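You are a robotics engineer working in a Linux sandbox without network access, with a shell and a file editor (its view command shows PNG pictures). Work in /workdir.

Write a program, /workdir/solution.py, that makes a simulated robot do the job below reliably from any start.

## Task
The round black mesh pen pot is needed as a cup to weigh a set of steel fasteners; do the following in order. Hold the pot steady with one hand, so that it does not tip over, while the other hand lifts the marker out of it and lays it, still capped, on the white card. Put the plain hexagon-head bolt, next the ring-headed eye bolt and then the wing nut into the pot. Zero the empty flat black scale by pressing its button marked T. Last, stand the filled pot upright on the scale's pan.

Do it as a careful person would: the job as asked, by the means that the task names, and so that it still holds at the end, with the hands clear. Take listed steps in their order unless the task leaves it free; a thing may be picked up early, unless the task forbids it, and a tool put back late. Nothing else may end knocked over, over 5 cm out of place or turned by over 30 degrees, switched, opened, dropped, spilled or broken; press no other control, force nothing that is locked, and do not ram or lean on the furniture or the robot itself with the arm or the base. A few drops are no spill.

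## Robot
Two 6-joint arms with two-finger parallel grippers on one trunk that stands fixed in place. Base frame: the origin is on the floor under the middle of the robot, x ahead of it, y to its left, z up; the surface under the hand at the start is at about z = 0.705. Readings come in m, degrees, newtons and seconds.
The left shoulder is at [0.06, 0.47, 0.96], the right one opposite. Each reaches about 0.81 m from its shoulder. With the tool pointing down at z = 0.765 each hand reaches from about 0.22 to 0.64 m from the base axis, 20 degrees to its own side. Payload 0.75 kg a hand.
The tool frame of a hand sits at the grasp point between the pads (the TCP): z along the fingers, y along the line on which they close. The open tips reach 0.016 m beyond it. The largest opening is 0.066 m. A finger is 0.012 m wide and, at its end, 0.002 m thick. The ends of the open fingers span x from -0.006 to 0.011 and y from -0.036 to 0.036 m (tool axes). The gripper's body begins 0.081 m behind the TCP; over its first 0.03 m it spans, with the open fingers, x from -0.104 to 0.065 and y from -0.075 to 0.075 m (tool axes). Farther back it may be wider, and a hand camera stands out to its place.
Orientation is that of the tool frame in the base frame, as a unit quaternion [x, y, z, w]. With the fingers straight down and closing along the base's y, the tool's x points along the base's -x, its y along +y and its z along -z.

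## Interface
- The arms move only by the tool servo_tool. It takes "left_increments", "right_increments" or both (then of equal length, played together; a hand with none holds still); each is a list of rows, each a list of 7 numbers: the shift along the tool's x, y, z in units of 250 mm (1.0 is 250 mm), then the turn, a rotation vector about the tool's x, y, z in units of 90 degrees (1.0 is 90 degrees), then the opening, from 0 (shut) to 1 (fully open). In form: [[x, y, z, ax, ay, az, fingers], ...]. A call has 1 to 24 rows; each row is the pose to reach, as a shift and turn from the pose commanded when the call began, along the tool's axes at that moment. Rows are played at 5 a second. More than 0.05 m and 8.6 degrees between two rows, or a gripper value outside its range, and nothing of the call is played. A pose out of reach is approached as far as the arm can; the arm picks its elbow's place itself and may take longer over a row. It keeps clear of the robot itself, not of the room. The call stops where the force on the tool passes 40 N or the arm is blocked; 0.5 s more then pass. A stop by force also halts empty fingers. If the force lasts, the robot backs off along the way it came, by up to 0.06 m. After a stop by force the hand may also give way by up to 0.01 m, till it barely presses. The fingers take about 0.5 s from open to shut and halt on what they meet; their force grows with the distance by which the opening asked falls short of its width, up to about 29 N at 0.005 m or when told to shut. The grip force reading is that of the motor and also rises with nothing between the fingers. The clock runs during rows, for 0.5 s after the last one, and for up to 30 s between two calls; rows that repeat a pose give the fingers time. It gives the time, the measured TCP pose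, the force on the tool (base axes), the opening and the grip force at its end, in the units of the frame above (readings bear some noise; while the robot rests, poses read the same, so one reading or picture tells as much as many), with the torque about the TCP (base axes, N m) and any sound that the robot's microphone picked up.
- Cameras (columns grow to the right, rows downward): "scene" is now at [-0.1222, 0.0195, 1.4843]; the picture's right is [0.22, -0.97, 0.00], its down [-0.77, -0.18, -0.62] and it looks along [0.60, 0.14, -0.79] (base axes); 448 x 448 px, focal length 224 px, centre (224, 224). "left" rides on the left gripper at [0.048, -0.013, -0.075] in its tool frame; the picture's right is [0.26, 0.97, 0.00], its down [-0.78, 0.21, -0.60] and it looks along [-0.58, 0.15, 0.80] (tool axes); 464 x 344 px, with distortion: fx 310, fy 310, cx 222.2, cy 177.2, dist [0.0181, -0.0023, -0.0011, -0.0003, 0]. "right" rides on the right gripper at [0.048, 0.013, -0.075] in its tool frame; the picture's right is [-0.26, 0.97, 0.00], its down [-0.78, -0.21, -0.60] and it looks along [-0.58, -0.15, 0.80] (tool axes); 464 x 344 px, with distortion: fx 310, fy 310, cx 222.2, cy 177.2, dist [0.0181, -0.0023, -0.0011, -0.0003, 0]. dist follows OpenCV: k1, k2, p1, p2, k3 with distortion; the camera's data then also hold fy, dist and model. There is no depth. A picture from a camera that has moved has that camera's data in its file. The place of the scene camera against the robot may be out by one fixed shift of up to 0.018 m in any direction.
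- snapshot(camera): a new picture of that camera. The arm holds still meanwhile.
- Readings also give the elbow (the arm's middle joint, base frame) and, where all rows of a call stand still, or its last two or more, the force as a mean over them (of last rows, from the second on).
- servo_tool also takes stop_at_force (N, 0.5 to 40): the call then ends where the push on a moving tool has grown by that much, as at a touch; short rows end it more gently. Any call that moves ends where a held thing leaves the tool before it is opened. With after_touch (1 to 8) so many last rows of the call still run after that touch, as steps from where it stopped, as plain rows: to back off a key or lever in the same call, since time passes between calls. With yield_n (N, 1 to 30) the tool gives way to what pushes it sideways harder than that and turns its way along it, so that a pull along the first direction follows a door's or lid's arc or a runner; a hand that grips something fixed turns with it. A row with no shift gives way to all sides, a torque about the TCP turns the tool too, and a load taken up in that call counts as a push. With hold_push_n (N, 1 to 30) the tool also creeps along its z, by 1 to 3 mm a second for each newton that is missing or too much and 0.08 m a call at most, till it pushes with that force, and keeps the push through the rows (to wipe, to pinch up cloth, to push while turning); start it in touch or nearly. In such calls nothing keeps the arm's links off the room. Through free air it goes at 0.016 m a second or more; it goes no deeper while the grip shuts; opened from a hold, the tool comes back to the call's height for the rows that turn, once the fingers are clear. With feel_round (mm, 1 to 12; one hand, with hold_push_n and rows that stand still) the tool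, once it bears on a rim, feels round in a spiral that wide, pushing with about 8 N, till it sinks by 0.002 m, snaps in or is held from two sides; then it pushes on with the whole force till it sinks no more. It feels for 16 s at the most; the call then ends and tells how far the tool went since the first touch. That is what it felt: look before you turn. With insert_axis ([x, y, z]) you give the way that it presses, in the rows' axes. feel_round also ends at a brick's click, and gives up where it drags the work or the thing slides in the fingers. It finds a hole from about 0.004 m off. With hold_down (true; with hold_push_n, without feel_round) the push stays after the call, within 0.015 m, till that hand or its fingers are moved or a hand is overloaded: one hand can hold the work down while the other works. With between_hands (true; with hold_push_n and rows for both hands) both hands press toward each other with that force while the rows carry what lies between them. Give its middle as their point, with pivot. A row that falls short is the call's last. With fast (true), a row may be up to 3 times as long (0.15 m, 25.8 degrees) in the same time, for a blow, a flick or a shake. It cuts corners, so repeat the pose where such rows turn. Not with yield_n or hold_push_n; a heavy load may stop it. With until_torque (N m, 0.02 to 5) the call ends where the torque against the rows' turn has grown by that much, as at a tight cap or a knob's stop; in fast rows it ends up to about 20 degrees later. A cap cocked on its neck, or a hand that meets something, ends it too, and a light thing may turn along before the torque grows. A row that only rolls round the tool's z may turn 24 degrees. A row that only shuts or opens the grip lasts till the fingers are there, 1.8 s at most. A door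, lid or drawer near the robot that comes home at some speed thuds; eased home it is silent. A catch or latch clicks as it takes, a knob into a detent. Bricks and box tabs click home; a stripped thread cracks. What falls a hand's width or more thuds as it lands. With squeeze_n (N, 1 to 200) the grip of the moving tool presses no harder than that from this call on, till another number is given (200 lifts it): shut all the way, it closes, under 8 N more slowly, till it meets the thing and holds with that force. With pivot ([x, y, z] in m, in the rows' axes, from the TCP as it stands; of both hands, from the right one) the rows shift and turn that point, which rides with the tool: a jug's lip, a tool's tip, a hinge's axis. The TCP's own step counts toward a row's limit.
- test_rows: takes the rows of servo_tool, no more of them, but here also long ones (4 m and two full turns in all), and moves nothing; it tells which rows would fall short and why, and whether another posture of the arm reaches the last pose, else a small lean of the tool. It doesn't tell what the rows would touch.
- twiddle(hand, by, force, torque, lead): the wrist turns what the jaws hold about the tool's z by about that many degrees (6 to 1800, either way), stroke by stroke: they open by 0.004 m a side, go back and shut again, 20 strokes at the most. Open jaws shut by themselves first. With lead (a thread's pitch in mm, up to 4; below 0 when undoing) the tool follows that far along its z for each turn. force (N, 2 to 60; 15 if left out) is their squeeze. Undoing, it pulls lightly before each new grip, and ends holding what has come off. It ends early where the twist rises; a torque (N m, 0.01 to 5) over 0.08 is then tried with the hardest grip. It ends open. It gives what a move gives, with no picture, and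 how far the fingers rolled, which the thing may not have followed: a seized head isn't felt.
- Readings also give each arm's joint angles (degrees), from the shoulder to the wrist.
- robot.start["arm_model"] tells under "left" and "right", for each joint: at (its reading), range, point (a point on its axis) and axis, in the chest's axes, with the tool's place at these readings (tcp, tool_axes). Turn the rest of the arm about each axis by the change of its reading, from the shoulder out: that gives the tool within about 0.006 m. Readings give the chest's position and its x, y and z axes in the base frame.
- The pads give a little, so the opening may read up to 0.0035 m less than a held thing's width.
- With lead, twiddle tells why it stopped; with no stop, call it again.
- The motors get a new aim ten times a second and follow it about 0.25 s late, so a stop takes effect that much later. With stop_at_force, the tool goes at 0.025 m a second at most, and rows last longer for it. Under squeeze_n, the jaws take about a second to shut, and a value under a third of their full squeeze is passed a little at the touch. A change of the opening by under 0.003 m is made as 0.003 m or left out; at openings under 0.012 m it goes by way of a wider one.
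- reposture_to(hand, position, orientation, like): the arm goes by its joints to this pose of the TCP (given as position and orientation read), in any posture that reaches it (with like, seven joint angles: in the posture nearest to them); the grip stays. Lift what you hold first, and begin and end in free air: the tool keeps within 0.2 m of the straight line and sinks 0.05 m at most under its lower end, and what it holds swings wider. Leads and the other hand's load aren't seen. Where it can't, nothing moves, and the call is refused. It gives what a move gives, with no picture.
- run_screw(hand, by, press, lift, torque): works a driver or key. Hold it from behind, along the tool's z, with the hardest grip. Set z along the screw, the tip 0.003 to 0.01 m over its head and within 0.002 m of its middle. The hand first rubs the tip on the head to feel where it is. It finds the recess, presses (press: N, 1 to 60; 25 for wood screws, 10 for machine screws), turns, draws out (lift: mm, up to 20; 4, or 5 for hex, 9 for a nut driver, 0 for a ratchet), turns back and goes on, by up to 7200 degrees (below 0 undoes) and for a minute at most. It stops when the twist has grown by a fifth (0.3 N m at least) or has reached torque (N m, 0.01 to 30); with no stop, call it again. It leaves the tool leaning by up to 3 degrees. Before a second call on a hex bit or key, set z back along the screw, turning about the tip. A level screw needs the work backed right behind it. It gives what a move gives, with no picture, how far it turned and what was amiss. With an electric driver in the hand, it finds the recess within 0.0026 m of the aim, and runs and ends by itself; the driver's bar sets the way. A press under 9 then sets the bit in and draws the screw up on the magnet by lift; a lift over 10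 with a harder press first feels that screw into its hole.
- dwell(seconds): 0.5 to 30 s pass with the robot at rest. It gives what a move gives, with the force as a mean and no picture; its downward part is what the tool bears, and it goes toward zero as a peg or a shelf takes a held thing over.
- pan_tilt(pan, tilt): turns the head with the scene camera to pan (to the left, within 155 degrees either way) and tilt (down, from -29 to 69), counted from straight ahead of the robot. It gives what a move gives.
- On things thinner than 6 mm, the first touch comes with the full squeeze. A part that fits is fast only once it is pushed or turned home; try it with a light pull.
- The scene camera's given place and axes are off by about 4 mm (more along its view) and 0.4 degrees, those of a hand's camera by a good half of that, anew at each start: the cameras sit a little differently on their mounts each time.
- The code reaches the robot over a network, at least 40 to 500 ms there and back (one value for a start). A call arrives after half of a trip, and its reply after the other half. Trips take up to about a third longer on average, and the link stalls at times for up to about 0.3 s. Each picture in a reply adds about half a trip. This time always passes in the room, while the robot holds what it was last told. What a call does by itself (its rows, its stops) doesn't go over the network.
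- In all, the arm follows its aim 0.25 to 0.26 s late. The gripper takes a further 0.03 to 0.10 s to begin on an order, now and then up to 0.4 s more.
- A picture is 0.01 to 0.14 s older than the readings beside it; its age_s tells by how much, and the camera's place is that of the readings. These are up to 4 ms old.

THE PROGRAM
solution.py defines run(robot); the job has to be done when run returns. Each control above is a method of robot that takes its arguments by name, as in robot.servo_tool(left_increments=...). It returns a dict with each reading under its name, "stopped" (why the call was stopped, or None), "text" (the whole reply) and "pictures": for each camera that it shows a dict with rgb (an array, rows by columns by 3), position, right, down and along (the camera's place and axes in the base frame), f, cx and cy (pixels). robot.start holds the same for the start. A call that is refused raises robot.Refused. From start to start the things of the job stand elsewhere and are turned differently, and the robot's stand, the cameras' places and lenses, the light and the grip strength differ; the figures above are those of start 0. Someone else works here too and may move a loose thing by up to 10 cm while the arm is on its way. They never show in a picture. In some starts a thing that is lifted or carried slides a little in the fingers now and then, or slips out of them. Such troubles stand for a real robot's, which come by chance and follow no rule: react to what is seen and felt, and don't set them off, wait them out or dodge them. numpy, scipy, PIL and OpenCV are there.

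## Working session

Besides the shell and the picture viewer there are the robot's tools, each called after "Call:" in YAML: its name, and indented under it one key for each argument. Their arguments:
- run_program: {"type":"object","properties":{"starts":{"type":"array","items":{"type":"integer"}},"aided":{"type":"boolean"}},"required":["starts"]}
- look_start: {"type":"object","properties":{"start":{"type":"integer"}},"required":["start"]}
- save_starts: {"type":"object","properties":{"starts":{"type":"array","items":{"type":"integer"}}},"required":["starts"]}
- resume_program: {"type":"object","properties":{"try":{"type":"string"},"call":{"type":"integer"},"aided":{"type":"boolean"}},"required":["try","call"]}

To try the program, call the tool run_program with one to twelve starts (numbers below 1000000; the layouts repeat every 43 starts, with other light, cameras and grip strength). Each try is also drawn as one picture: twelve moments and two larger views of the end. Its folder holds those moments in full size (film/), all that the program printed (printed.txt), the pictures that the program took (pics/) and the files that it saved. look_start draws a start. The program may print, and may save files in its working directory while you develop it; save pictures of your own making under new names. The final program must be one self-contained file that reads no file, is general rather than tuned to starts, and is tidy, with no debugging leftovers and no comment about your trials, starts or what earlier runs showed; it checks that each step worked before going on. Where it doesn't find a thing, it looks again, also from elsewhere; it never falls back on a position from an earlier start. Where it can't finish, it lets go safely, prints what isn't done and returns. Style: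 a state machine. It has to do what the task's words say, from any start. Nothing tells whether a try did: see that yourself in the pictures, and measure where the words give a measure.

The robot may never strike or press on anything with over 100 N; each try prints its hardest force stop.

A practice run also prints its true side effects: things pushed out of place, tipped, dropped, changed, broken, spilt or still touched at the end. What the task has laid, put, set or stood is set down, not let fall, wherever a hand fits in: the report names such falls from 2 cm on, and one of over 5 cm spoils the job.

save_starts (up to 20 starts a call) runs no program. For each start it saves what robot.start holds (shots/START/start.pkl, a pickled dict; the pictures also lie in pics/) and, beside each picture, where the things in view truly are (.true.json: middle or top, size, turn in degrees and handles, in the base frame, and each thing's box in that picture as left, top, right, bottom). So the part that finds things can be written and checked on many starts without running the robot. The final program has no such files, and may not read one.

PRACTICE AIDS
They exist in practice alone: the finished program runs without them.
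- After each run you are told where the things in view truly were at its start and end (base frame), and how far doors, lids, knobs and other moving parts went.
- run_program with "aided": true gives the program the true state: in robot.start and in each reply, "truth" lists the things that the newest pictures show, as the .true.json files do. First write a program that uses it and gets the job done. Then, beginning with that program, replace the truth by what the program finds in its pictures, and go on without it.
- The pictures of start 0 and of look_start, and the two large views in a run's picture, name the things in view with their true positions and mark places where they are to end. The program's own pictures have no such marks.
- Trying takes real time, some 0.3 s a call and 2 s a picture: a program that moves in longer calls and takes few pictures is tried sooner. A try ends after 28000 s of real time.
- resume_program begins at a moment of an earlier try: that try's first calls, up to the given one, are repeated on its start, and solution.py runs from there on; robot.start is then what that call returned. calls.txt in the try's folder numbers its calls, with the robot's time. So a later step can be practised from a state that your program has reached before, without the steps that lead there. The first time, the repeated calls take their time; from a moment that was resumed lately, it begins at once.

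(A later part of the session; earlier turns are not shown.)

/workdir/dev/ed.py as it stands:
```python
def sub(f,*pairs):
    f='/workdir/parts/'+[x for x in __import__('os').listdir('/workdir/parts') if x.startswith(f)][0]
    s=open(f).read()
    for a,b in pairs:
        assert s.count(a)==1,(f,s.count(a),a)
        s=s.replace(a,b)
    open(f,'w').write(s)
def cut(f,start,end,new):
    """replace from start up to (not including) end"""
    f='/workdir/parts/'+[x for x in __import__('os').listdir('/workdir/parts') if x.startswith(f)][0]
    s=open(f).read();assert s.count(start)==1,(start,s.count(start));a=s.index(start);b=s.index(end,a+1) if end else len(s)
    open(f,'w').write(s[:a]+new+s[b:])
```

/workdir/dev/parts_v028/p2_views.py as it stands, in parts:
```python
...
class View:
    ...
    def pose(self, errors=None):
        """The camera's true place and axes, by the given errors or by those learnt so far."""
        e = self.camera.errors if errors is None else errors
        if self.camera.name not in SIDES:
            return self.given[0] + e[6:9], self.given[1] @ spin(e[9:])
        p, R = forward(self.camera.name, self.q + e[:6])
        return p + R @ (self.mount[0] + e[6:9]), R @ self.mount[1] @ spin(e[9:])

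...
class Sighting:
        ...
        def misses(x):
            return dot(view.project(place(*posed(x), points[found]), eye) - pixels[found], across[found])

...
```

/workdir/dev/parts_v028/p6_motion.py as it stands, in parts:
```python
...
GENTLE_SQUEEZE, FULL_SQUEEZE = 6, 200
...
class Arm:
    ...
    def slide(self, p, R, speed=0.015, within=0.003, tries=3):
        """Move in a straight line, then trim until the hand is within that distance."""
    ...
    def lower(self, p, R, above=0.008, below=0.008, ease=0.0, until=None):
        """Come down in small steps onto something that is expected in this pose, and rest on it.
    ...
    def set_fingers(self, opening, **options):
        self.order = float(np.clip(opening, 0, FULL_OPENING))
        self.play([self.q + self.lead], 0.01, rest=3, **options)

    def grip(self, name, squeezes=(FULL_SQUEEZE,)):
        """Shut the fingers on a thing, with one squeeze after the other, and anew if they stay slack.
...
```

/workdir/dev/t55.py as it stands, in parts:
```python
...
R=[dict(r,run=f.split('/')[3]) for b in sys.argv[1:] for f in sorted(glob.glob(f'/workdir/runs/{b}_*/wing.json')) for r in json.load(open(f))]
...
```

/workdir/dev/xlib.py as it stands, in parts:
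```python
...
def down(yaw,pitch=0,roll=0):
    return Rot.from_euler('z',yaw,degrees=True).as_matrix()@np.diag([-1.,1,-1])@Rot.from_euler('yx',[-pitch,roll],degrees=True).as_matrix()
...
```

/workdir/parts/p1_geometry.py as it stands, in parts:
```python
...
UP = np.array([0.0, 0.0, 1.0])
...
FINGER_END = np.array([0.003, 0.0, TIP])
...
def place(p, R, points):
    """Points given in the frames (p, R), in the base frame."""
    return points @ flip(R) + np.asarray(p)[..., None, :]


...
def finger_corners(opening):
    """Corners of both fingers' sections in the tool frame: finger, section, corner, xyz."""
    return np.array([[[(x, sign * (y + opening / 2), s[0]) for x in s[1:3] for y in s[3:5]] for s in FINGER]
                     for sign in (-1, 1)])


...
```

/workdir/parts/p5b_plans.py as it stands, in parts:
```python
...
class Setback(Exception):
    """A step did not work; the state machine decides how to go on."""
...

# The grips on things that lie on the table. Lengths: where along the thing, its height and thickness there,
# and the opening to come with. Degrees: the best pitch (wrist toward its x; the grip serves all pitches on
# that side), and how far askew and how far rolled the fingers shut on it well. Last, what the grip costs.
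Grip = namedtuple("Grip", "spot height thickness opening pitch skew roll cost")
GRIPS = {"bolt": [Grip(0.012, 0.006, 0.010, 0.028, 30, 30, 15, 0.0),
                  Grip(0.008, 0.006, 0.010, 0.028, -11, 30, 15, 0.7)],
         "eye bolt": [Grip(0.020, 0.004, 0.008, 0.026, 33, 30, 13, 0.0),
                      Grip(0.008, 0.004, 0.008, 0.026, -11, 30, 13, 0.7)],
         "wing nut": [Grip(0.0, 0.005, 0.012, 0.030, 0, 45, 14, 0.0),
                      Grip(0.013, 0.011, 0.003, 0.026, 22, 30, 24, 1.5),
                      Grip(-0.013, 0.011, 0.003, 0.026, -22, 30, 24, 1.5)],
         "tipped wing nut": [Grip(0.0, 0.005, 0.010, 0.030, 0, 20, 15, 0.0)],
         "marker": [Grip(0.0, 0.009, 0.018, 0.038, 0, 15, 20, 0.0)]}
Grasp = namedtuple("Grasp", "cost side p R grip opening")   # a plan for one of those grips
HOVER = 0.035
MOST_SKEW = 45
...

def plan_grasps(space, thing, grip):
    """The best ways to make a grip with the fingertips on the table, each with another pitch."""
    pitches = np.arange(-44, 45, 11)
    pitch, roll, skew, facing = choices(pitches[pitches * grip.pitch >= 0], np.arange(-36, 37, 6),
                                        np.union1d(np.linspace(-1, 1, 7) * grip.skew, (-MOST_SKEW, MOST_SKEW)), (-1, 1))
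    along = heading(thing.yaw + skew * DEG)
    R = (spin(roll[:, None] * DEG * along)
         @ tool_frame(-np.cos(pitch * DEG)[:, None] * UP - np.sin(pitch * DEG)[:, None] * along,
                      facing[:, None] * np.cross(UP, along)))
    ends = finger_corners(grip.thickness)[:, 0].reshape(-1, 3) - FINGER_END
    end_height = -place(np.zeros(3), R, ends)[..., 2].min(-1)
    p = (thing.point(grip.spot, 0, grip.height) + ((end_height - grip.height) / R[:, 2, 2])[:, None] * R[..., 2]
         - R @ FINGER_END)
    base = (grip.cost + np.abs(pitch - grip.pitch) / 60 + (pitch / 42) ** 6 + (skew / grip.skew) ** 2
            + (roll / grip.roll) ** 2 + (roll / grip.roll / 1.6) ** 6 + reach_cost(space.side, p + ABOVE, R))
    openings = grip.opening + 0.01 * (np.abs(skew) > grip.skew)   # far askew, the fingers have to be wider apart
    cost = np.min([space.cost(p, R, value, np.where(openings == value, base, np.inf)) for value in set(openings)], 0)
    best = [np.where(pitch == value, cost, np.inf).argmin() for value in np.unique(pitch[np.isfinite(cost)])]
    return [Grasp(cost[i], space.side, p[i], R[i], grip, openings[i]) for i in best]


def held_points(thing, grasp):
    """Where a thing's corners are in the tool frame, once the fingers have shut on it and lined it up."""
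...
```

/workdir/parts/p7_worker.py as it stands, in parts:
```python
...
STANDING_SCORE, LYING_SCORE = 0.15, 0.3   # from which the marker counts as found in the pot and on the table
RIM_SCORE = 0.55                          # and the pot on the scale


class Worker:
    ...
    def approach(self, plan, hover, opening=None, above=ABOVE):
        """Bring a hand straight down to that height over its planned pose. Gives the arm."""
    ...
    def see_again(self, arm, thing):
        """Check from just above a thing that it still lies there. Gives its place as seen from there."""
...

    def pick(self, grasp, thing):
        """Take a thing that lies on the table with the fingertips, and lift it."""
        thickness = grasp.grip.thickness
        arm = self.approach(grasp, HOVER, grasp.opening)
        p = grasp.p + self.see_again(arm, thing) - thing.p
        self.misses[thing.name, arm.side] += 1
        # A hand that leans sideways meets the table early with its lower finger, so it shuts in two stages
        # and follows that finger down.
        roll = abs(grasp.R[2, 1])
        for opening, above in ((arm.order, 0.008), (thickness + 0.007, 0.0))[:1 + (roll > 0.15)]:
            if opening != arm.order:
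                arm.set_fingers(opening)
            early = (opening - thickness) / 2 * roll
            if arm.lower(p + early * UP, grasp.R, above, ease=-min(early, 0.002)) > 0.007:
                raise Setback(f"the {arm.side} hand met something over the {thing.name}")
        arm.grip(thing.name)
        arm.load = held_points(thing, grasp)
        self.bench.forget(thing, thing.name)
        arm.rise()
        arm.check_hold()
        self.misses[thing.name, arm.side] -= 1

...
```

```bash
cd /workdir; cat parts/p8_job.py
```

```text
# ---------------------------------------------------------------------------------------------
# The job
# ---------------------------------------------------------------------------------------------

State = Enum("State", "SURVEY FIND_MARKER HOLD_POT TAKE_MARKER PICK_MARKER LAY_MARKER CHECK_MARKER END_MARKER "
                      "FIND_FASTENER PICK_FASTENER MOVE_POT INSERT_FASTENER CHECK_FASTENER ZERO_SCALE WEIGH_POT "
                      "CHECK_POT DONE")
# The state that follows a setback; where none is named the same state is tried again.
AFTER_SETBACK = {State.HOLD_POT: State.FIND_MARKER, State.TAKE_MARKER: State.FIND_MARKER,
                 State.PICK_MARKER: State.FIND_MARKER, State.CHECK_MARKER: State.FIND_MARKER,
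                 State.PICK_FASTENER: State.FIND_FASTENER, State.CHECK_FASTENER: State.FIND_FASTENER,
                 State.MOVE_POT: State.FIND_FASTENER, State.WEIGH_POT: State.CHECK_POT}
STEPS = {"marker": "the marker is not on the card", "bolt": "the bolt is not in the pot",
         "eye bolt": "the eye bolt is not in the pot", "wing nut": "the wing nut is not in the pot",
         "scale": "the scale is not zeroed", "pot": "the pot is not on the scale"}
SURVEY_LOOKS = 7        # with each hand
MOST_SETBACKS = 8       # in one step
CAP_WITH_RIM = 0.0204   # the opening from which the fingers have caught the pot's rim along with the cap
AWKWARD = 9.0           # the cost of a fastener's plan from which the pot is rather moved first

Fetch = namedtuple("Fetch", "cost grasp")


class Job(Worker):
    """The state machine. Each state is the method of its name, which gives the next state."""

    def __init__(self, robot):
        super().__init__(robot)
        # A fit on a picture that shows nothing usable fails with one of the last two.
        self.troubles = (Setback, robot.Refused, ValueError, LookupError)
        self.steps = list(STEPS)   # what is still to do
        self.setbacks = Counter()
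        self.sightings, self.survey_views = [], []
        self.lost_at = {}          # where things were last in a hand
        self.carry = None          # a planned move of the pot
        self.pot_moves = Counter()
        self.covered = 0.0         # the share of the pot's floor that was covered after the last fastener

    def run(self):
        state = State.SURVEY
        while state != State.DONE and self.setbacks[self.steps[0]] <= MOST_SETBACKS:
            try:
                state = getattr(self, state.name.lower())()
            except self.troubles as trouble:
                print(f"{state.name}: {trouble}")
                self.setbacks[self.steps[0]] += 1
                self.carefully(self.recover)
                state = AFTER_SETBACK.get(state, state)
        self.leave()
        print("Not done: " + "; ".join(STEPS[step] for step in self.steps) if self.steps else "The job is done.")

    def finish_step(self):
        self.steps.pop(0)
        self.alarms.clear()

    def carefully(self, action, arms=None):
        """Do something with each arm, twice if the first try fails."""
        for arm in arms or self.arms.values():
            for _ in range(2):
                try:
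                    action(arm)
                    break
                except self.troubles as trouble:
                    print(trouble)

    def recover(self, arm):
        """After a setback: notice what has slipped, stand a lifted pot back, and return to free air."""
        if arm.held:
            arm.set_fingers(0)
        if arm.held and not arm.fits(arm.held):
            self.lost_at[arm.held] = arm.fingertips
            self.bench.doubt(arm.pose[0], 0.2)
            self.doubted |= {arm.held} & {"pot"}
            arm.way_out = arm.way_out or (arm.pose[0] + 0.03 * UP, arm.pose[1])
            arm.release(0.02)
        if arm.held != "pot":
            arm.rise()
        elif len(arm.load) or self.setbacks["marker"] % 3 == 0 and not self.holding("marker"):
            self.put_back(arm)

    def leave(self):
        for name in (*FASTENERS, "marker", "pot"):
            if arm := self.holding(name):
                self.carefully(self.put_back, [arm])
        self.carefully(self.park)

    # Calibration

    def survey(self):
        """Let both hands look at the scale, the pot and the card in many postures, and calibrate by that."""
        for arm in self.arms.values():
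            self.park(arm)
        self.body.call("pan_tilt", pan=(0, 12, -12)[self.setbacks["marker"] % 3], tilt=50)
        scene = self.body.look("scene")
        self.sightings += [s for name in CONVINCING if (s := sight(scene, name))]
        rough = {name: outline_guesses(scene, name)[0] for name in ("scale", "pot")}
        rough.update({s.thing.name: s.thing for s in self.sightings if s.view is scene})
        self.survey_views.append(scene)
        marks = {side: FingerMarks(self.survey_with(arm, rough)) for side, arm in self.arms.items()}
        things, kept = calibrate(self.body.cameras, self.sightings, marks)
        counts = Counter(s.view.camera.name for s in kept)
        if not {"scale", "pot"} <= set(things) or min(counts[side] for side in SIDES) < 6:
            raise Setback("too little was seen to calibrate the arms")
        for camera in self.body.cameras.values():
            camera.calibrated = True
        self.things.update(things)
        views = [s.view for s in kept if s.thing.name == "pot"]
        self.bench.marker = marker_in_pot(views, things["pot"])
        for view in self.survey_views:
            self.bench.take_in(view)
        return State.HOLD_POT if self.bench.marker.score >= STANDING_SCORE else State.FIND_MARKER

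    def survey_with(self, arm, rough):
        views = []
        arm.order = FULL_OPENING
        used = [view.q for view in self.survey_views if view.camera is arm.camera]
        for k in range(3 * SURVEY_LOOKS):
            if len(views) == SURVEY_LOOKS:
                break
            target = list(rough.values())[k % len(rough)].p
            try:
                plan = plan_survey_look(arm, self.space(arm), target, used + [view.q for view in views])
                self.go(arm, plan.p, plan.R)
            except NoWay:
                continue
            views.append(self.body.look(arm.side))
            for name in CONVINCING:
                if sighting := sight(views[-1], name, rough.get(name), 0.12):
                    self.sightings.append(sighting)
                    rough.setdefault(name, sighting.thing)
        if not views:
            raise Setback(f"the {arm.side} hand cannot look at the things")
        self.survey_views += views
        return views

    # The marker

    def find_marker(self):
        if self.holding("marker"):
            return State.LAY_MARKER
        if "marker" not in self.lost_at or not self.search_marker(self.lost_at["marker"], 3):
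            if not self.bench.potted:
                marker = marker_in_pot(self.study_marker(None), self.things["pot"])
                self.bench.marker = marker if marker.score >= STANDING_SCORE else None
            if self.bench.marker:
                return State.TAKE_MARKER if self.holding("pot") else State.HOLD_POT
            if not self.search_marker(self.lost_at.get("marker", self.things["pot"].p), 14):
                raise Setback("the marker cannot be found")
        self.locate("card")
        return State.END_MARKER if self.marker_on_card() else State.PICK_MARKER

    def marker_on_card(self):
        """Just after laying it, its middle has to be well inside the card's edges."""
        card, marker = self.things["card"], self.things["marker"]
        margin = (0.01, 0.004) if self.bench.potted else (0.03, 0.014)
        return np.all(np.abs((marker.p - card.p) @ card.axes)[:2] < np.subtract(CARD_HALF, margin))

    def takings(self, arm):
        return plan_takings(self.space(arm, "marker"), self.space(arm, "marker", "table"), self.bench.marker,
                            self.known("card"))

    def hold_pot(self):
        plan = cheapest(lambda arm: plan_hold(self.space(arm, "pot"), self.things["pot"], self.bench.marker,
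                                              self.takings(self.body.other(arm))), self.arms.values())
        self.pinch(plan, (GENTLE_SQUEEZE, 2 * GENTLE_SQUEEZE))
        return State.TAKE_MARKER

    def take_marker(self):
        holder = self.holding("pot")
        arm = self.body.other(holder)
        views, pot = self.study_marker([arm]), self.things["pot"]
        planned = self.bench.marker = marker_in_pot(views, pot)
        try:
            takings = self.takings(arm)
            cost = costs_beside(takings, holder.obstacles())
            best = self.space(arm).best(takings.p, takings.R, cost, "take the marker beside the other hand")
        except NoWay:
            self.park(arm)
            self.put_back(holder)
            raise
        (before, at, _, lifted, laid), R = best.p, best.R[0]
        arm.order = MARKER_OPENING
        self.go(arm, before, R)
        arm.slide(before, R)
        marker = self.bench.marker = marker_in_pot(views + [self.body.look(arm.side)], pot)
        shift = marker.point(MARKER_HOLD) - planned.point(MARKER_HOLD)
        if marker.score < STANDING_SCORE or np.linalg.norm(shift) > 0.012:
            raise Setback("the marker is not where it was")
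        arm.way_out = before, R
        for higher in (0.0, 0.004):
            arm.slide(at + shift + higher * marker.axis, R, speed=0.01, within=0.002)
            arm.grip("marker", (GENTLE_SQUEEZE, FULL_SQUEEZE))
            if higher or arm.width < CAP_WITH_RIM:
                break
            arm.release(MARKER_OPENING - arm.width)
        holder.check_hold()
        arm.load, arm.rest = held_marker(marker, *arm.pose), (laid, best.R[-1])
        arm.way_out, self.bench.marker = (lifted + shift, R), None
        arm.slide(*arm.way_out, speed=0.01, within=0.008)
        arm.way_out = None
        arm.check_hold()
        return State.LAY_MARKER

    def pick_marker(self):
        marker, card = self.things["marker"], self.known("card")

        def fetch(grasp):
            space = self.space(self.arms[grasp.side], "marker", "table")
            laying = space.best(*laying_poses(space, card, held_points(marker, grasp)), "reach the card")
            return Fetch(grasp.cost + laying.cost, grasp)

        self.lost_at["marker"] = marker.p
        self.pick(cheapest(fetch, self.grasps(marker)).grasp, marker)
        return State.LAY_MARKER

    def lay_marker(self):
        if not (arm := self.holding("marker")):
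            return State.FIND_MARKER
        space = self.space(arm, "table")
        p, R, cost = laying_poses(space, self.known("card", [arm]), arm.load)
        plan = space.best(p, R, cost + 0.2 * travel(inverse(arm.side, p, R), arm.q), "reach the card")
        arm.rest = plan.p, plan.R
        self.approach(plan, 0.05)
        arm.check_hold()
        self.set_down(arm, plan.p + self.confirm(arm, "card"), plan.R)
        self.lost_at["marker"] = self.things["card"].p
        return State.CHECK_MARKER

    def check_marker(self):
        card = self.known("card")
        view = self.look_at(card.p, "card")
        marker = self.things["marker"] = marker_lying(view, card.p)
        if not self.update(view, "card"):
            self.locate("card")
        if marker.score < LYING_SCORE or not self.marker_on_card():
            del self.things["marker"]
            raise Setback("the marker is not seen on the card")
        self.bench.take_in(view)
        return State.END_MARKER

    def end_marker(self):
        if holder := self.holding("pot"):
            self.park(self.body.other(holder))
            self.put_back(holder)
        self.finish_step()
        return State.FIND_FASTENER if self.steps else State.DONE

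    # The fasteners

    def grasps(self, thing):
        """The few best ways in which the free hands can take a thing from the table."""
        grasps = [grasp._replace(cost=grasp.cost + 3 * self.misses[thing.name, arm.side])
                  for arm in self.free_arms(thing.p) for grip in GRIPS[thing.form]
                  for grasp in plan_grasps(self.space(arm, thing.name, "table"), thing, grip)]
        return sorted(grasps, key=lambda grasp: grasp.cost)[:5]

    def plan_fetch(self, thing):
        """The grasp with which a fastener is best brought into the pot."""
        def fetch(grasp):
            insertion = plan_insertion(self.space(self.arms[grasp.side], thing.name, "pot"), self.things["pot"],
                                       held_points(thing, grasp), grasp.grip.thickness)
            return Fetch(grasp.cost + insertion.cost, grasp)

        return cheapest(fetch, self.grasps(thing))

    def plan_carry_to(self, goal):
        return cheapest(lambda arm: plan_carry(self.space(arm, "pot"), self.things["pot"], goal), self.arms.values())

    def plan_making_room(self, thing):
        """The move of the pot after which a fastener is fetched best; its cost is that of both."""
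        pot = self.things["pot"]

        def move(goal):
            carry = self.plan_carry_to(goal)
            self.things["pot"] = Thing("pot", carry.foot, 0.0)
            try:
                return carry._replace(cost=3.0 + 0.3 * carry.cost + self.plan_fetch(thing).cost)
            finally:
                self.things["pot"] = pot

        return cheapest(move, self.bench.places_for_pot())

    def find_fastener(self):
        name = self.steps[0]
        if self.holding(name):
            return State.INSERT_FASTENER
        pot, lost_at = self.known("pot"), self.lost_at.get(name)
        off_pot = level_distance(lost_at, pot.p) if lost_at is not None and lost_at[2] > TABLE + 0.04 else np.inf
        if off_pot < 0.07 and self.pot_has_gained(name):
            return self.count_in(name)
        found, glimpses = self.search(name, pot.p, 0.25) if lost_at is None else self.search(name, lost_at, 0.12)
        if found := found or self.bench.agreed_place(glimpses):
            self.things[name] = found
            return State.PICK_FASTENER
        if off_pot < POT_INSIDE:   # it left the hand over the pot's mouth and is nowhere on the table
            return self.count_in(name)
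        raise Setback(f"the {name} cannot be found")

    def pick_fastener(self):
        thing = self.things[self.steps[0]]
        plans = []
        for planner in (self.plan_fetch, self.plan_making_room)[:1 if self.pot_moves[thing.name] > 1 else 2]:
            with suppress(NoWay):
                plans += [planner(thing)] if not plans or plans[0].cost > AWKWARD else []
        if not plans:
            raise Setback(f"neither hand can bring the {thing.name} to the pot")
        plan = min(plans, key=lambda plan: plan.cost)
        if isinstance(plan, Carry):
            self.carry = plan
            return State.MOVE_POT
        self.lost_at[thing.name] = thing.p
        self.pick(plan.grasp, thing)
        return State.INSERT_FASTENER

    def move_pot(self):
        self.carry_pot(self.carry)
        self.pot_moves[self.steps[0]] += 1
        return State.FIND_FASTENER

    def insert_fastener(self):
        if not (arm := self.holding(self.steps[0])):
            return State.FIND_FASTENER
        pot = self.known("pot")
        plan = plan_insertion(self.space(arm, "pot"), pot, arm.load, arm.width)
        hover = pot.p[2] + POT_HEIGHT + 0.02 - place(plan.p, plan.R, arm.points())[:, 2].min()
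        self.approach(plan, hover, above=(hover + 0.025) * UP)
        arm.check_hold()
        p = plan.p + self.confirm(arm, "pot")
        arm.slide(p + (hover - 0.012) * UP, plan.R, within=0.002)
        arm.slide(p, plan.R, speed=0.008)
        last_look = Sighting(self.body.look("scene"), pot)
        if last_look.in_sight >= 8 and last_look.support < 0:
            self.raise_alarm("pot")
        arm.check_hold()
        self.lost_at[arm.held] = arm.fingertips
        arm.release(letting_go(arm.load, arm.width) - arm.width)
        arm.rise()
        return State.CHECK_FASTENER

    def check_fastener(self):
        """A fastener that was let go in the pot may be hidden by the others; then it must not lie round it."""
        name = self.steps[0]
        if not self.pot_has_gained(name):
            pot = self.things["pot"]
            self.bench.doubt(pot.p, 0.18)
            found, _ = self.search(name, pot.p, 0.1, 7)
            if found and found.shift_from(pot) < 0.22:
                raise Setback(f"the {name} lies beside the pot")
        return self.count_in(name)

    def pot_has_gained(self, name):
        """Whether more of the pot's floor is covered than before, and the fastener is not seen on the table."""
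        sighting = self.locate("pot")
        covered = covered_floor(sighting.view, sighting.thing)
        gained = covered is not None and covered > self.covered + 0.035 and name not in self.things
        self.covered = covered if gained else self.covered
        return gained

    def count_in(self, name):
        self.bench.potted.append(name)
        self.things.pop(name, None)
        self.finish_step()
        return State.FIND_FASTENER if self.steps[0] in FASTENERS else State.ZERO_SCALE

    # The scale

    def zero_scale(self):
        scale = self.locate("scale").thing
        plan = cheapest(lambda arm: plan_press(self.space(arm, "scale"), scale), self.arms.values())
        arm = self.approach(plan, 0.04, 0.0)
        p = plan.p + self.confirm(arm, "scale", BUTTON_AT)
        self.body.sounds.clear()
        arm.lower(p, plan.R, until="click")
        for _ in range(6):
            if not self.body.heard("click"):
                arm.push_down(0.0015)
        arm.push_down(0.003)
        arm.rise()
        if not self.body.heard("click"):
            raise Setback("the button did not click")
        self.finish_step()
        return State.WEIGH_POT

    def weigh_pot(self):
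        if self.things["pot"].p[2] == TABLE:
            self.locate("pot")
        pan = self.known("scale").point(*PAN_AT, SCALE_HEIGHT)
        try:
            carry = self.plan_carry_to(pan)
        except NoWay:
            self.carry_pot(cheapest(self.plan_carry_to, self.bench.places_for_pot()))
            raise
        self.carry_pot(carry, "scale")
        return State.CHECK_POT

    def check_pot(self):
        shunned = []
        for _ in range(2):
            view = self.look_at(self.known("scale").p, "scale", shunned=shunned)
            self.update(view, "scale")
            scale = self.things["scale"]
            pan = scale.point(*PAN_AT, SCALE_HEIGHT)
            pot = pot_on_scale(view, pan)
            if pot.score >= RIM_SCORE and np.all(np.abs((pot.p - scale.p) @ scale.axes)[:2] < SCALE_HALF):
                self.things["pot"] = pot
                break
            shunned.append(unit(view.pose()[0] - pan))
        else:
            self.things["pot"] = Thing("pot", self.things["pot"].p, 0.0)
        if self.things["pot"] is not pot or np.linalg.norm(pot.p - pan) > 0.035:
            self.setbacks["pot"] += 1
            return State.WEIGH_POT
        self.finish_step()
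        self.steps.append("marker")   # it has to be on the card still
        return State.CHECK_MARKER


def run(robot):
    Job(robot).run()
```

```bash
cd /workdir; cat parts/p6_motion.py; cat dev/ed.py; cat dev/harness.py; cat dev/build.py
```

```text
# ---------------------------------------------------------------------------------------------
# Moving
# ---------------------------------------------------------------------------------------------

STEP = 0.003
GENTLE_SQUEEZE, FULL_SQUEEZE = 6, 200
FIRM_GRIP = 16   # newtons that the full squeeze has to reach
GRIP_WIDTHS = {"pot": (0.001, 0.015), "marker": (0.012, 0.024), "bolt": (0.005, 0.021), "eye bolt": (0.003, 0.012),
               "wing nut": (0.001, 0.022)}


class Arm:
    """One arm, moved in true coordinates: readings are corrected by the learnt joint offsets.

    The soft joints rest off their command. That difference (the lead) is kept through a move and
    trimmed by the readings afterwards.
    """

    def __init__(self, body, side):
        self.body, self.side = body, side
        self.camera = Camera(side)
        self.command = self.read_pose()
        self.order = self.width        # the opening that was last asked for
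        self.held = None               # the name of what the fingers hold
        self.load = NO_LOAD            # and its corners, in the tool frame
        self.rest = None               # a pose in which that thing would stand or lie safely
        self.way_out = None            # a pose in free air that the hand can slide back to
        self.stops = []                # postures in which the arm has been stopped; plans avoid them

    def reading(self, name):
        return self.body.readings[f"{self.side}_{name}"]

    def read_pose(self):
        return np.array(self.reading("position")), Rotation.from_quat(self.reading("orientation")).as_matrix()

    @property
    def width(self):
        return float(self.reading("width"))

    @property
    def offsets(self):
        return self.camera.errors[:6]

    @property
    def q(self):
        return inverse(self.side, *self.read_pose()) + self.offsets

    @property
    def pose(self):
        return forward(self.side, self.q)

    @property
    def fingertips(self):
        p, R = self.pose
        return p + R @ FINGER_END

    @property
    def lead(self):
        return inverse(self.side, *self.command) + self.offsets - self.q

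    def points(self):
        return np.vstack([hand_points(max(self.width, self.order)), self.load])

    def obstacles(self):
        return arm_obstacles(self.side, self.q, self.width)

    def play(self, path, speed, rest=2, patience=2, **options):
        """Command the joint angles of a path, in rows of at most `speed` metres.

        A stretched arm goes slowly, and more slowly still once its own friction has stopped it.
        """
        corners = [inverse(self.side, *self.command)] + [q - self.offsets for q in path]
        fine = np.vstack(corners[:1] + [np.linspace(a, b, 2 + int(np.abs(b - a).max() / (0.25 * DEG)))[1:]
                                        for a, b in zip(corners, corners[1:])])
        fine[:, 2] = np.maximum(fine[:, 2], UPPER_BEND + 8 * DEG)
        p, R = forward(self.side, fine)
        effort = np.cumsum(np.max([np.linalg.norm(np.diff(p, axis=0), axis=1) / speed,
                                   Rotation.from_matrix(flip(R[:-1]) @ R[1:]).magnitude() / (7.5 * DEG),
                                   np.abs(np.diff(np.minimum(fine[:, 2], STRETCHED))) / ((0.5 + patience) * DEG)], 0))
        marks = np.linspace(0, effort[-1], int(effort[-1]) + 2)[1:]
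        rows = list(np.minimum(np.searchsorted(effort, marks), len(effort) - 1) + 1) + [-1] * rest
        while rows:
            batch, rows = rows[:24], rows[24:]
            p0, R0 = self.command
            increments = [[*map(float, (p[i] - p0) @ R0 / 0.25), *map(float, spin_of(R0.T @ R[i]) / (90 * DEG)),
                           float(np.clip(self.order / FULL_OPENING, 0, 1))] for i in batch]
            reply = self.body.call("servo_tool", **{f"{self.side}_increments": increments}, **options)
            self.command = p[batch[-1]], R[batch[-1]]
            if reply["stopped"] or f"{self.side} hand out of reach" in reply["text"]:
                self.command = self.read_pose()
                reason = reply["stopped"] or "out of reach"
                if not patience or "force" not in reason or self.q[2] > STRETCHED:
                    self.stops += [self.q] * ("held thing" not in reason)
                    raise Setback(f"the {self.side} arm has stopped: {reason}")
                ahead = fine[travel(fine + self.offsets, self.q).argmin():] + self.offsets
                return self.play(ahead, speed / 2, rest, patience - 1, **options)

    def lead_toward(self, q):
        """The lead for a move to q: the shoulder starts only once its slack is taken up."""
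        lead, change = self.lead, q[1] - self.q[1]
        if change > 0.1 * DEG:
            lead[1] = max(lead[1], 0.3 * DEG)
        elif change < -0.1 * DEG:
            lead[1] = min(lead[1], -1.2 * DEG)
        return lead

    def swing(self, path):
        """Move by the joints through the given postures."""
        self.play([q - (0, 0.5 * DEG, 0, 0, 0, 0) for q in path], 0.035)

    def slide(self, p, R, speed=0.015, within=0.003, tries=3):
        """Move in a straight line, then trim until the hand is within that distance."""
        p0, R0 = self.pose
        t = np.linspace(0, 1, 9)[1:, None]
        path = inverse(self.side, p0 + t * (p - p0), R0 @ spin(t * spin_of(R0.T @ R)))
        goal = path[-1]
        if np.abs(np.diff(np.vstack([self.q, path]), axis=0)).max() > 40 * DEG:
            raise Setback(f"the {self.side} wrist cannot follow a straight line here")
        self.play(path + self.lead_toward(goal), speed)
        for _ in range(tries):
            if np.linalg.norm(self.pose[0] - p) < within:
                break
            self.play([self.q + 0.8 * (goal - self.q) + self.lead_toward(goal)], speed)

    def lower(self, p, R, above=0.008, below=0.008, ease=0.0, until=None):
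        """Come down in small steps onto something that is expected in this pose, and rest on it.

        The steps begin that far above the pose, or at 0 where the hand is. The higher it stalls, the
        more often it has to, since the joints may stick. The command is left `ease` higher than where the
        hand came to bear. A sound may end the move sooner. Gives the height of the hand over the pose.
        """
        if above:
            self.slide(p + above * UP, R, speed=0.01, tries=1)
        stalls, free_lead = 0, self.lead_toward(inverse(self.side, self.pose[0] - 0.01 * UP, R))
        for _ in range(int((above + below) / STEP) + 6):
            height = self.pose[0][2] - p[2]
            if height < -below:
                break
            self.slide(p + (height - STEP) * UP, R, tries=0)
            if until and self.body.heard(until):
                return self.pose[0][2] - p[2]
            if height - (self.pose[0][2] - p[2]) > STEP / 3:
                stalls, free_lead = 0, self.lead
            elif (stalls := stalls + 1) > np.clip(height // STEP, 0, 2):
                self.play([inverse(self.side, self.pose[0] + ease * UP, R) + free_lead], 0.01, rest=1)
                return self.pose[0][2] - p[2]
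        raise Setback(f"the {self.side} hand met nothing where it came down")

    def settle(self):
        """Take back the shoulder's lead, so that the hand cannot creep upward while it waits."""
        self.play([self.q + self.lead * (1, 0, 1, 1, 1, 1)], 0.01, rest=1)

    def push_down(self, depth):
        p, R = forward(self.side, self.q + self.lead)
        self.play([inverse(self.side, p - depth * UP, R)], 0.01, rest=1)

    def rise(self):
        """Go back to free air."""
        if self.way_out:
            way_out, self.way_out = self.way_out, None
            self.slide(*way_out, within=0.015, tries=2)

    def set_fingers(self, opening, **options):
        self.order = float(np.clip(opening, 0, FULL_OPENING))
        self.play([self.q + self.lead], 0.01, rest=3, **options)

    def grip(self, name, squeezes=(FULL_SQUEEZE,)):
        """Shut the fingers on a thing, with one squeeze after the other, and anew if they stay slack.

        Their width then has to fit the thing. If anything is amiss they open again.
        """
        opening = self.order
        try:
            for squeeze in squeezes:
                self.set_fingers(0, squeeze_n=squeeze)
            for _ in range(2):
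                if self.fits(name) and self.reading("gripper_force") < min(0.6 * squeezes[-1], FIRM_GRIP):
                    self.set_fingers(self.width + 0.005)
                    self.set_fingers(0)
            if not self.fits(name):
                raise Setback(f"the {self.side} hand did not get hold of the {name}")
        except Setback:
            self.set_fingers(opening, squeeze_n=FULL_SQUEEZE)
            raise
        self.held, self.rest = name, self.pose

    def fits(self, name):
        return GRIP_WIDTHS[name][0] < self.width < GRIP_WIDTHS[name][1]

    def check_hold(self):
        if not self.fits(self.held):
            raise Setback(f"the {self.held} has slipped out of the {self.side} hand")

    def release(self, wider):
        self.held, self.load = None, NO_LOAD
        self.set_fingers(self.width + wider, squeeze_n=FULL_SQUEEZE)


class Body:
    """The robot with its latest readings."""

    def __init__(self, robot):
        self.robot = robot
        self.readings = dict(robot.start)
        self.sounds = []
        self.arms = {side: Arm(self, side) for side in SIDES}
        self.cameras = {"scene": Camera("scene"), **{side: arm.camera for side, arm in self.arms.items()}}

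    def call(self, control, **arguments):
        reply = getattr(self.robot, control)(**arguments)
        self.readings.update(reply)
        self.sounds += [line for line in reply["text"].splitlines() if line.startswith("heard")]
        return reply

    def look(self, name):
        return View(self.cameras[name], self.call("snapshot", camera=name)["pictures"][name], self.arms)

    def heard(self, sound):
        return any(sound in line for line in self.sounds)

    def other(self, arm):
        return self.arms[SIDES[1 - SIDES.index(arm.side)]]
def sub(f,*pairs):
    f='/workdir/parts/'+[x for x in __import__('os').listdir('/workdir/parts') if x.startswith(f)][0]
    s=open(f).read()
    for a,b in pairs:
        assert s.count(a)==1,(f,s.count(a),a)
        s=s.replace(a,b)
    open(f,'w').write(s)
def cut(f,start,end,new):
    """replace from start up to (not including) end"""
    f='/workdir/parts/'+[x for x in __import__('os').listdir('/workdir/parts') if x.startswith(f)][0]
    s=open(f).read();assert s.count(start)==1,(start,s.count(start));a=s.index(start);b=s.index(end,a+1) if end else len(s)
    open(f,'w').write(s[:a]+new+s[b:])
import pickle, sys, traceback, time
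np.set_printoptions(precision=3,suppress=True,linewidth=200)
LOG=[];JOB=[]
class Tap:
    def __init__(s,r):s.r=r;s.start=r.start;s.Refused=r.Refused;s.truth={};LOG.append(('start',{},r.start,None));s.note(r.start)
    def note(s,r):
        for t in r.get('truth',[]):s.truth[t['name']]=t
    def __getattr__(s,n):
        f=getattr(s.r,n)
        def g(**k):
            r=f(**k);s.note(r);fr=sys._getframe(1);st=[]
            while fr:st.append(fr.f_code.co_name);fr=fr.f_back
            j=JOB[0];b=j.body;m=j.bench.marker
            LOG.append((n,k,r,dict(stack=st[1:st.index('run')],errors={c:(v.errors.copy(),v.calibrated) for c,v in b.cameras.items()},
                things={n:(t.p.copy(),t.yaw,t.score) for n,t in j.things.items()},marker=m and (m.top,m.axis,m.score),step=j.steps[:1],
                arms={n:(a.held,a.load.copy()) for n,a in b.arms.items()})))
            return r
        return g
def run(robot):
    t0=time.process_time();tap=Tap(robot);j=Job(tap);JOB.append(j)
    try:j.run()
    except Exception:print(traceback.format_exc()[-1200:])
    pickle.dump(LOG,open('log.pkl','wb'))
    print('calls',len(LOG),'pics',sum(l[0]=='snapshot' for l in LOG),'cpu',round(time.process_time()-t0),'moves',sum(j.pot_moves.values()))
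import glob,sys
s='\n\n'.join(open(f).read() for f in sorted(glob.glob('/workdir/parts/p*.py')))
for extra in sys.argv[1:]: s+='\n\n'+open(f'/workdir/dev/{extra}.py').read()
open('/workdir/solution.py','w').write(s.rstrip('\n')+'\n')
compile(s,'solution','exec');print(len(s.splitlines()),'lines')
```

```bash
cd /workdir/dev; rm -rf parts_v030; cp -r ../parts parts_v030; cat > /tmp/e.py <<'EOF'
import sys; sys.path.insert(0,'/workdir/dev')
from ed import *
cut('p5b','# The grips on things that lie on the table.','Grasp = namedtuple','''# The grips on things that lie on the table. Lengths: where along the thing, its height and thickness there,
# the opening to come with, and how high over the table the fingertips shut. Degrees: the best pitch (wrist
# toward its x; the grip serves all pitches on that side), and how far askew and how far rolled the fingers
# shut on it well. Last, what the grip costs.
Grip = namedtuple("Grip", "spot height thickness opening clearance pitch skew roll cost")
GRIPS = {"bolt": [Grip(0.012, 0.006, 0.010, 0.028, 0.0, 30, 30, 15, 0.0),
                  Grip(0.008, 0.006, 0.010, 0.028, 0.0, -11, 30, 15, 0.7)],
         "eye bolt": [Grip(0.020, 0.004, 0.008, 0.026, 0.0, 33, 30, 13, 0.0),
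                      Grip(0.008, 0.004, 0.008, 0.026, 0.0, -11, 30, 13, 0.7)],
         "wing nut": [Grip(0.0, 0.005, 0.012, 0.030, 0.0, 0, 45, 14, 0.0),
                      Grip(0.012, 0.013, 0.003, 0.026, 0.006, 22, 30, 24, 1.5),
                      Grip(-0.012, 0.013, 0.003, 0.026, 0.006, -22, 30, 24, 1.5)],
         "tipped wing nut": [Grip(0.0, 0.005, 0.010, 0.030, 0.0, 0, 20, 15, 0.0)],
         "marker": [Grip(0.0, 0.009, 0.018, 0.038, 0.0, 0, 15, 20, 0.0)]}
''')
sub('p5b',('''def plan_grasps(space, thing, grip):
    """The best ways to make a grip with the fingertips on the table, each with another pitch."""
''','''def resting_height(R, opening):
    """How high the point between the fingers' ends is when their lowest corner is on the table."""
    ends = finger_corners(opening)[:, 0].reshape(-1, 3) - FINGER_END
    return -place(np.zeros(3), R, ends)[..., 2].min(-1)


def plan_grasps(space, thing, grip):
    """The best ways to make a grip, each with another pitch."""
'''),
('''    ends = finger_corners(grip.thickness)[:, 0].reshape(-1, 3) - FINGER_END
    end_height = -place(np.zeros(3), R, ends)[..., 2].min(-1)
    p = (thing''','''    end_height = resting_height(R, grip.thickness) + grip.clearance
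    if grip.clearance:
        end_height = np.maximum(end_height, resting_height(R, grip.opening) + 0.002)
    p = (thing'''))
cut('p7','    def pick(self, grasp, thing):','        arm.load = held_points(thing, grasp)','''    def reach_down(self, arm, p, grasp):
        """Bring the open fingers down round a thing. Gives how far above the planned place they stay."""
        if grasp.grip.clearance:
            arm.slide(p, grasp.R, speed=0.008, within=0.002)
            return arm.pose[0][2] - p[2]
        # A hand that leans sideways meets the table early with its lower finger, so it shuts in two stages
        # and follows that finger down.
        roll, thickness = abs(grasp.R[2, 1]), grasp.grip.thickness
        for opening, above in ((arm.order, 0.008), (thickness + 0.007, 0.0))[:1 + (roll > 0.15)]:
            if opening != arm.order:
                arm.set_fingers(opening)
            early = (opening - thickness) / 2 * roll
            height = arm.lower(p + early * UP, grasp.R, above, ease=-min(early, 0.002))
            if height > MOST_MISFIT:
                break
        return height

    def pick(self, grasp, thing):
        """Take a thing that lies on the table with the fingertips, and lift it."""
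        arm = self.approach(grasp, HOVER, grasp.opening)
        p = grasp.p + self.see_again(arm, thing) - thing.p
        self.misses[thing.name, arm.side] += 1
        if self.reach_down(arm, p, grasp) > MOST_MISFIT:
            raise Setback(f"the {arm.side} hand met something over the {thing.name}")
        arm.grip(thing.name, (GENTLE_SQUEEZE, FULL_SQUEEZE) if grasp.grip.clearance else (FULL_SQUEEZE,))
''')
sub('p7',('''RIM_SCORE = 0.55                          # and the pot on the scale
''','''RIM_SCORE = 0.55                          # and the pot on the scale
MOST_MISFIT = 0.007                       # a hand that stays so much too high stands on something
'''))
EOF
python3 /tmp/e.py; cd /workdir; python3 dev/build.py; python3 dev/lint.py; cat dev/wing.py; cat dev/t55.py
```

```text
2409 lines
# dev hook: pick the wing nut and put it back, many times, by each kind of grip
def _describe(arm,thing,g):
    R=g.R;al=unit(np.cross(R[:,1],UP));al*=np.sign(al@heading(thing.yaw));sk=np.degrees(np.arctan2(np.cross(heading(thing.yaw),al)[2],al@heading(thing.yaw)))
    rad=unit((thing.p-SHOULDER[arm.side])*(1,1,0))
    return '%s%s c%.0f d%.3f a%.0f p%.0f r%.0f s%.0f q%.0f'%(thing.form[0],'W' if g.grip.spot else 'H',g.cost,level_distance(thing.p,SHOULDER[arm.side]),np.degrees(np.arccos(abs(rad@heading(thing.yaw)))),np.degrees(np.arcsin(-R[:,2]@al)),np.degrees(np.arcsin(abs(R[2,1]))),sk,np.degrees(inverse(g.side,g.p,g.R)[1]))
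def _wing(self):
    self.survey();name='wing nut';self.steps=[name];all_=GRIPS[name]
    for k in range(6):
        txt=''
        try:
            self.alarms.clear();self.misses.clear();self.find_fastener();thing=self.things[name]
            GRIPS[name]=all_[1:] if k%3!=2 else all_
            gs=self.grasps(thing);GRIPS[name]=all_;gs=gs or self.grasps(thing);plan=gs[min(k%3==1 and 1,len(gs)-1)];arm=self.arms[plan.side];txt=_describe(arm,thing,plan)
            self.lost_at[name]=thing.p;self.pick(plan,thing)
            print(txt,'ok w%.1f'%(1e3*arm.width));txt='lay';self.put_back(arm);self.bench.doubt(thing.p,.1)
        except (Setback,IndexError) as e:
            print(txt,'FAIL',str(e)[:80]);self.carefully(self.recover)
            if self.holding(name):self.carefully(self.put_back,[self.holding(name)])
            if isinstance(e,IndexError):break
    self.leave()
Job.run=_wing
import json,glob,sys,numpy as np,collections
R=[dict(r,run=f.split('/')[3]) for b in sys.argv[1:] for f in sorted(glob.glob(f'/workdir/runs/{b}_*/wing.json')) for r in json.load(open(f))]
for k in sorted({r['kind'] for r in R}):
    X=[r for r in R if r['kind']==k];print(k,len(X),'fail',sum(r['w']==0 for r in X))
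    for r in X:
        if not r['w']:print('   ',r['run'],'pitch',r['pitch'],'skew',r['skew'],'e',np.round(r['e'],1),'d %.2f'%r['d'],'moved %.0f'%(1e3*np.linalg.norm(np.subtract(r['c1'],r['c0'])[:2])),'z',r['c1'][2],r['why'][9:])
```

```bash
cd /workdir; python3 dev/build.py wing harness
```

```text
2458 lines
```

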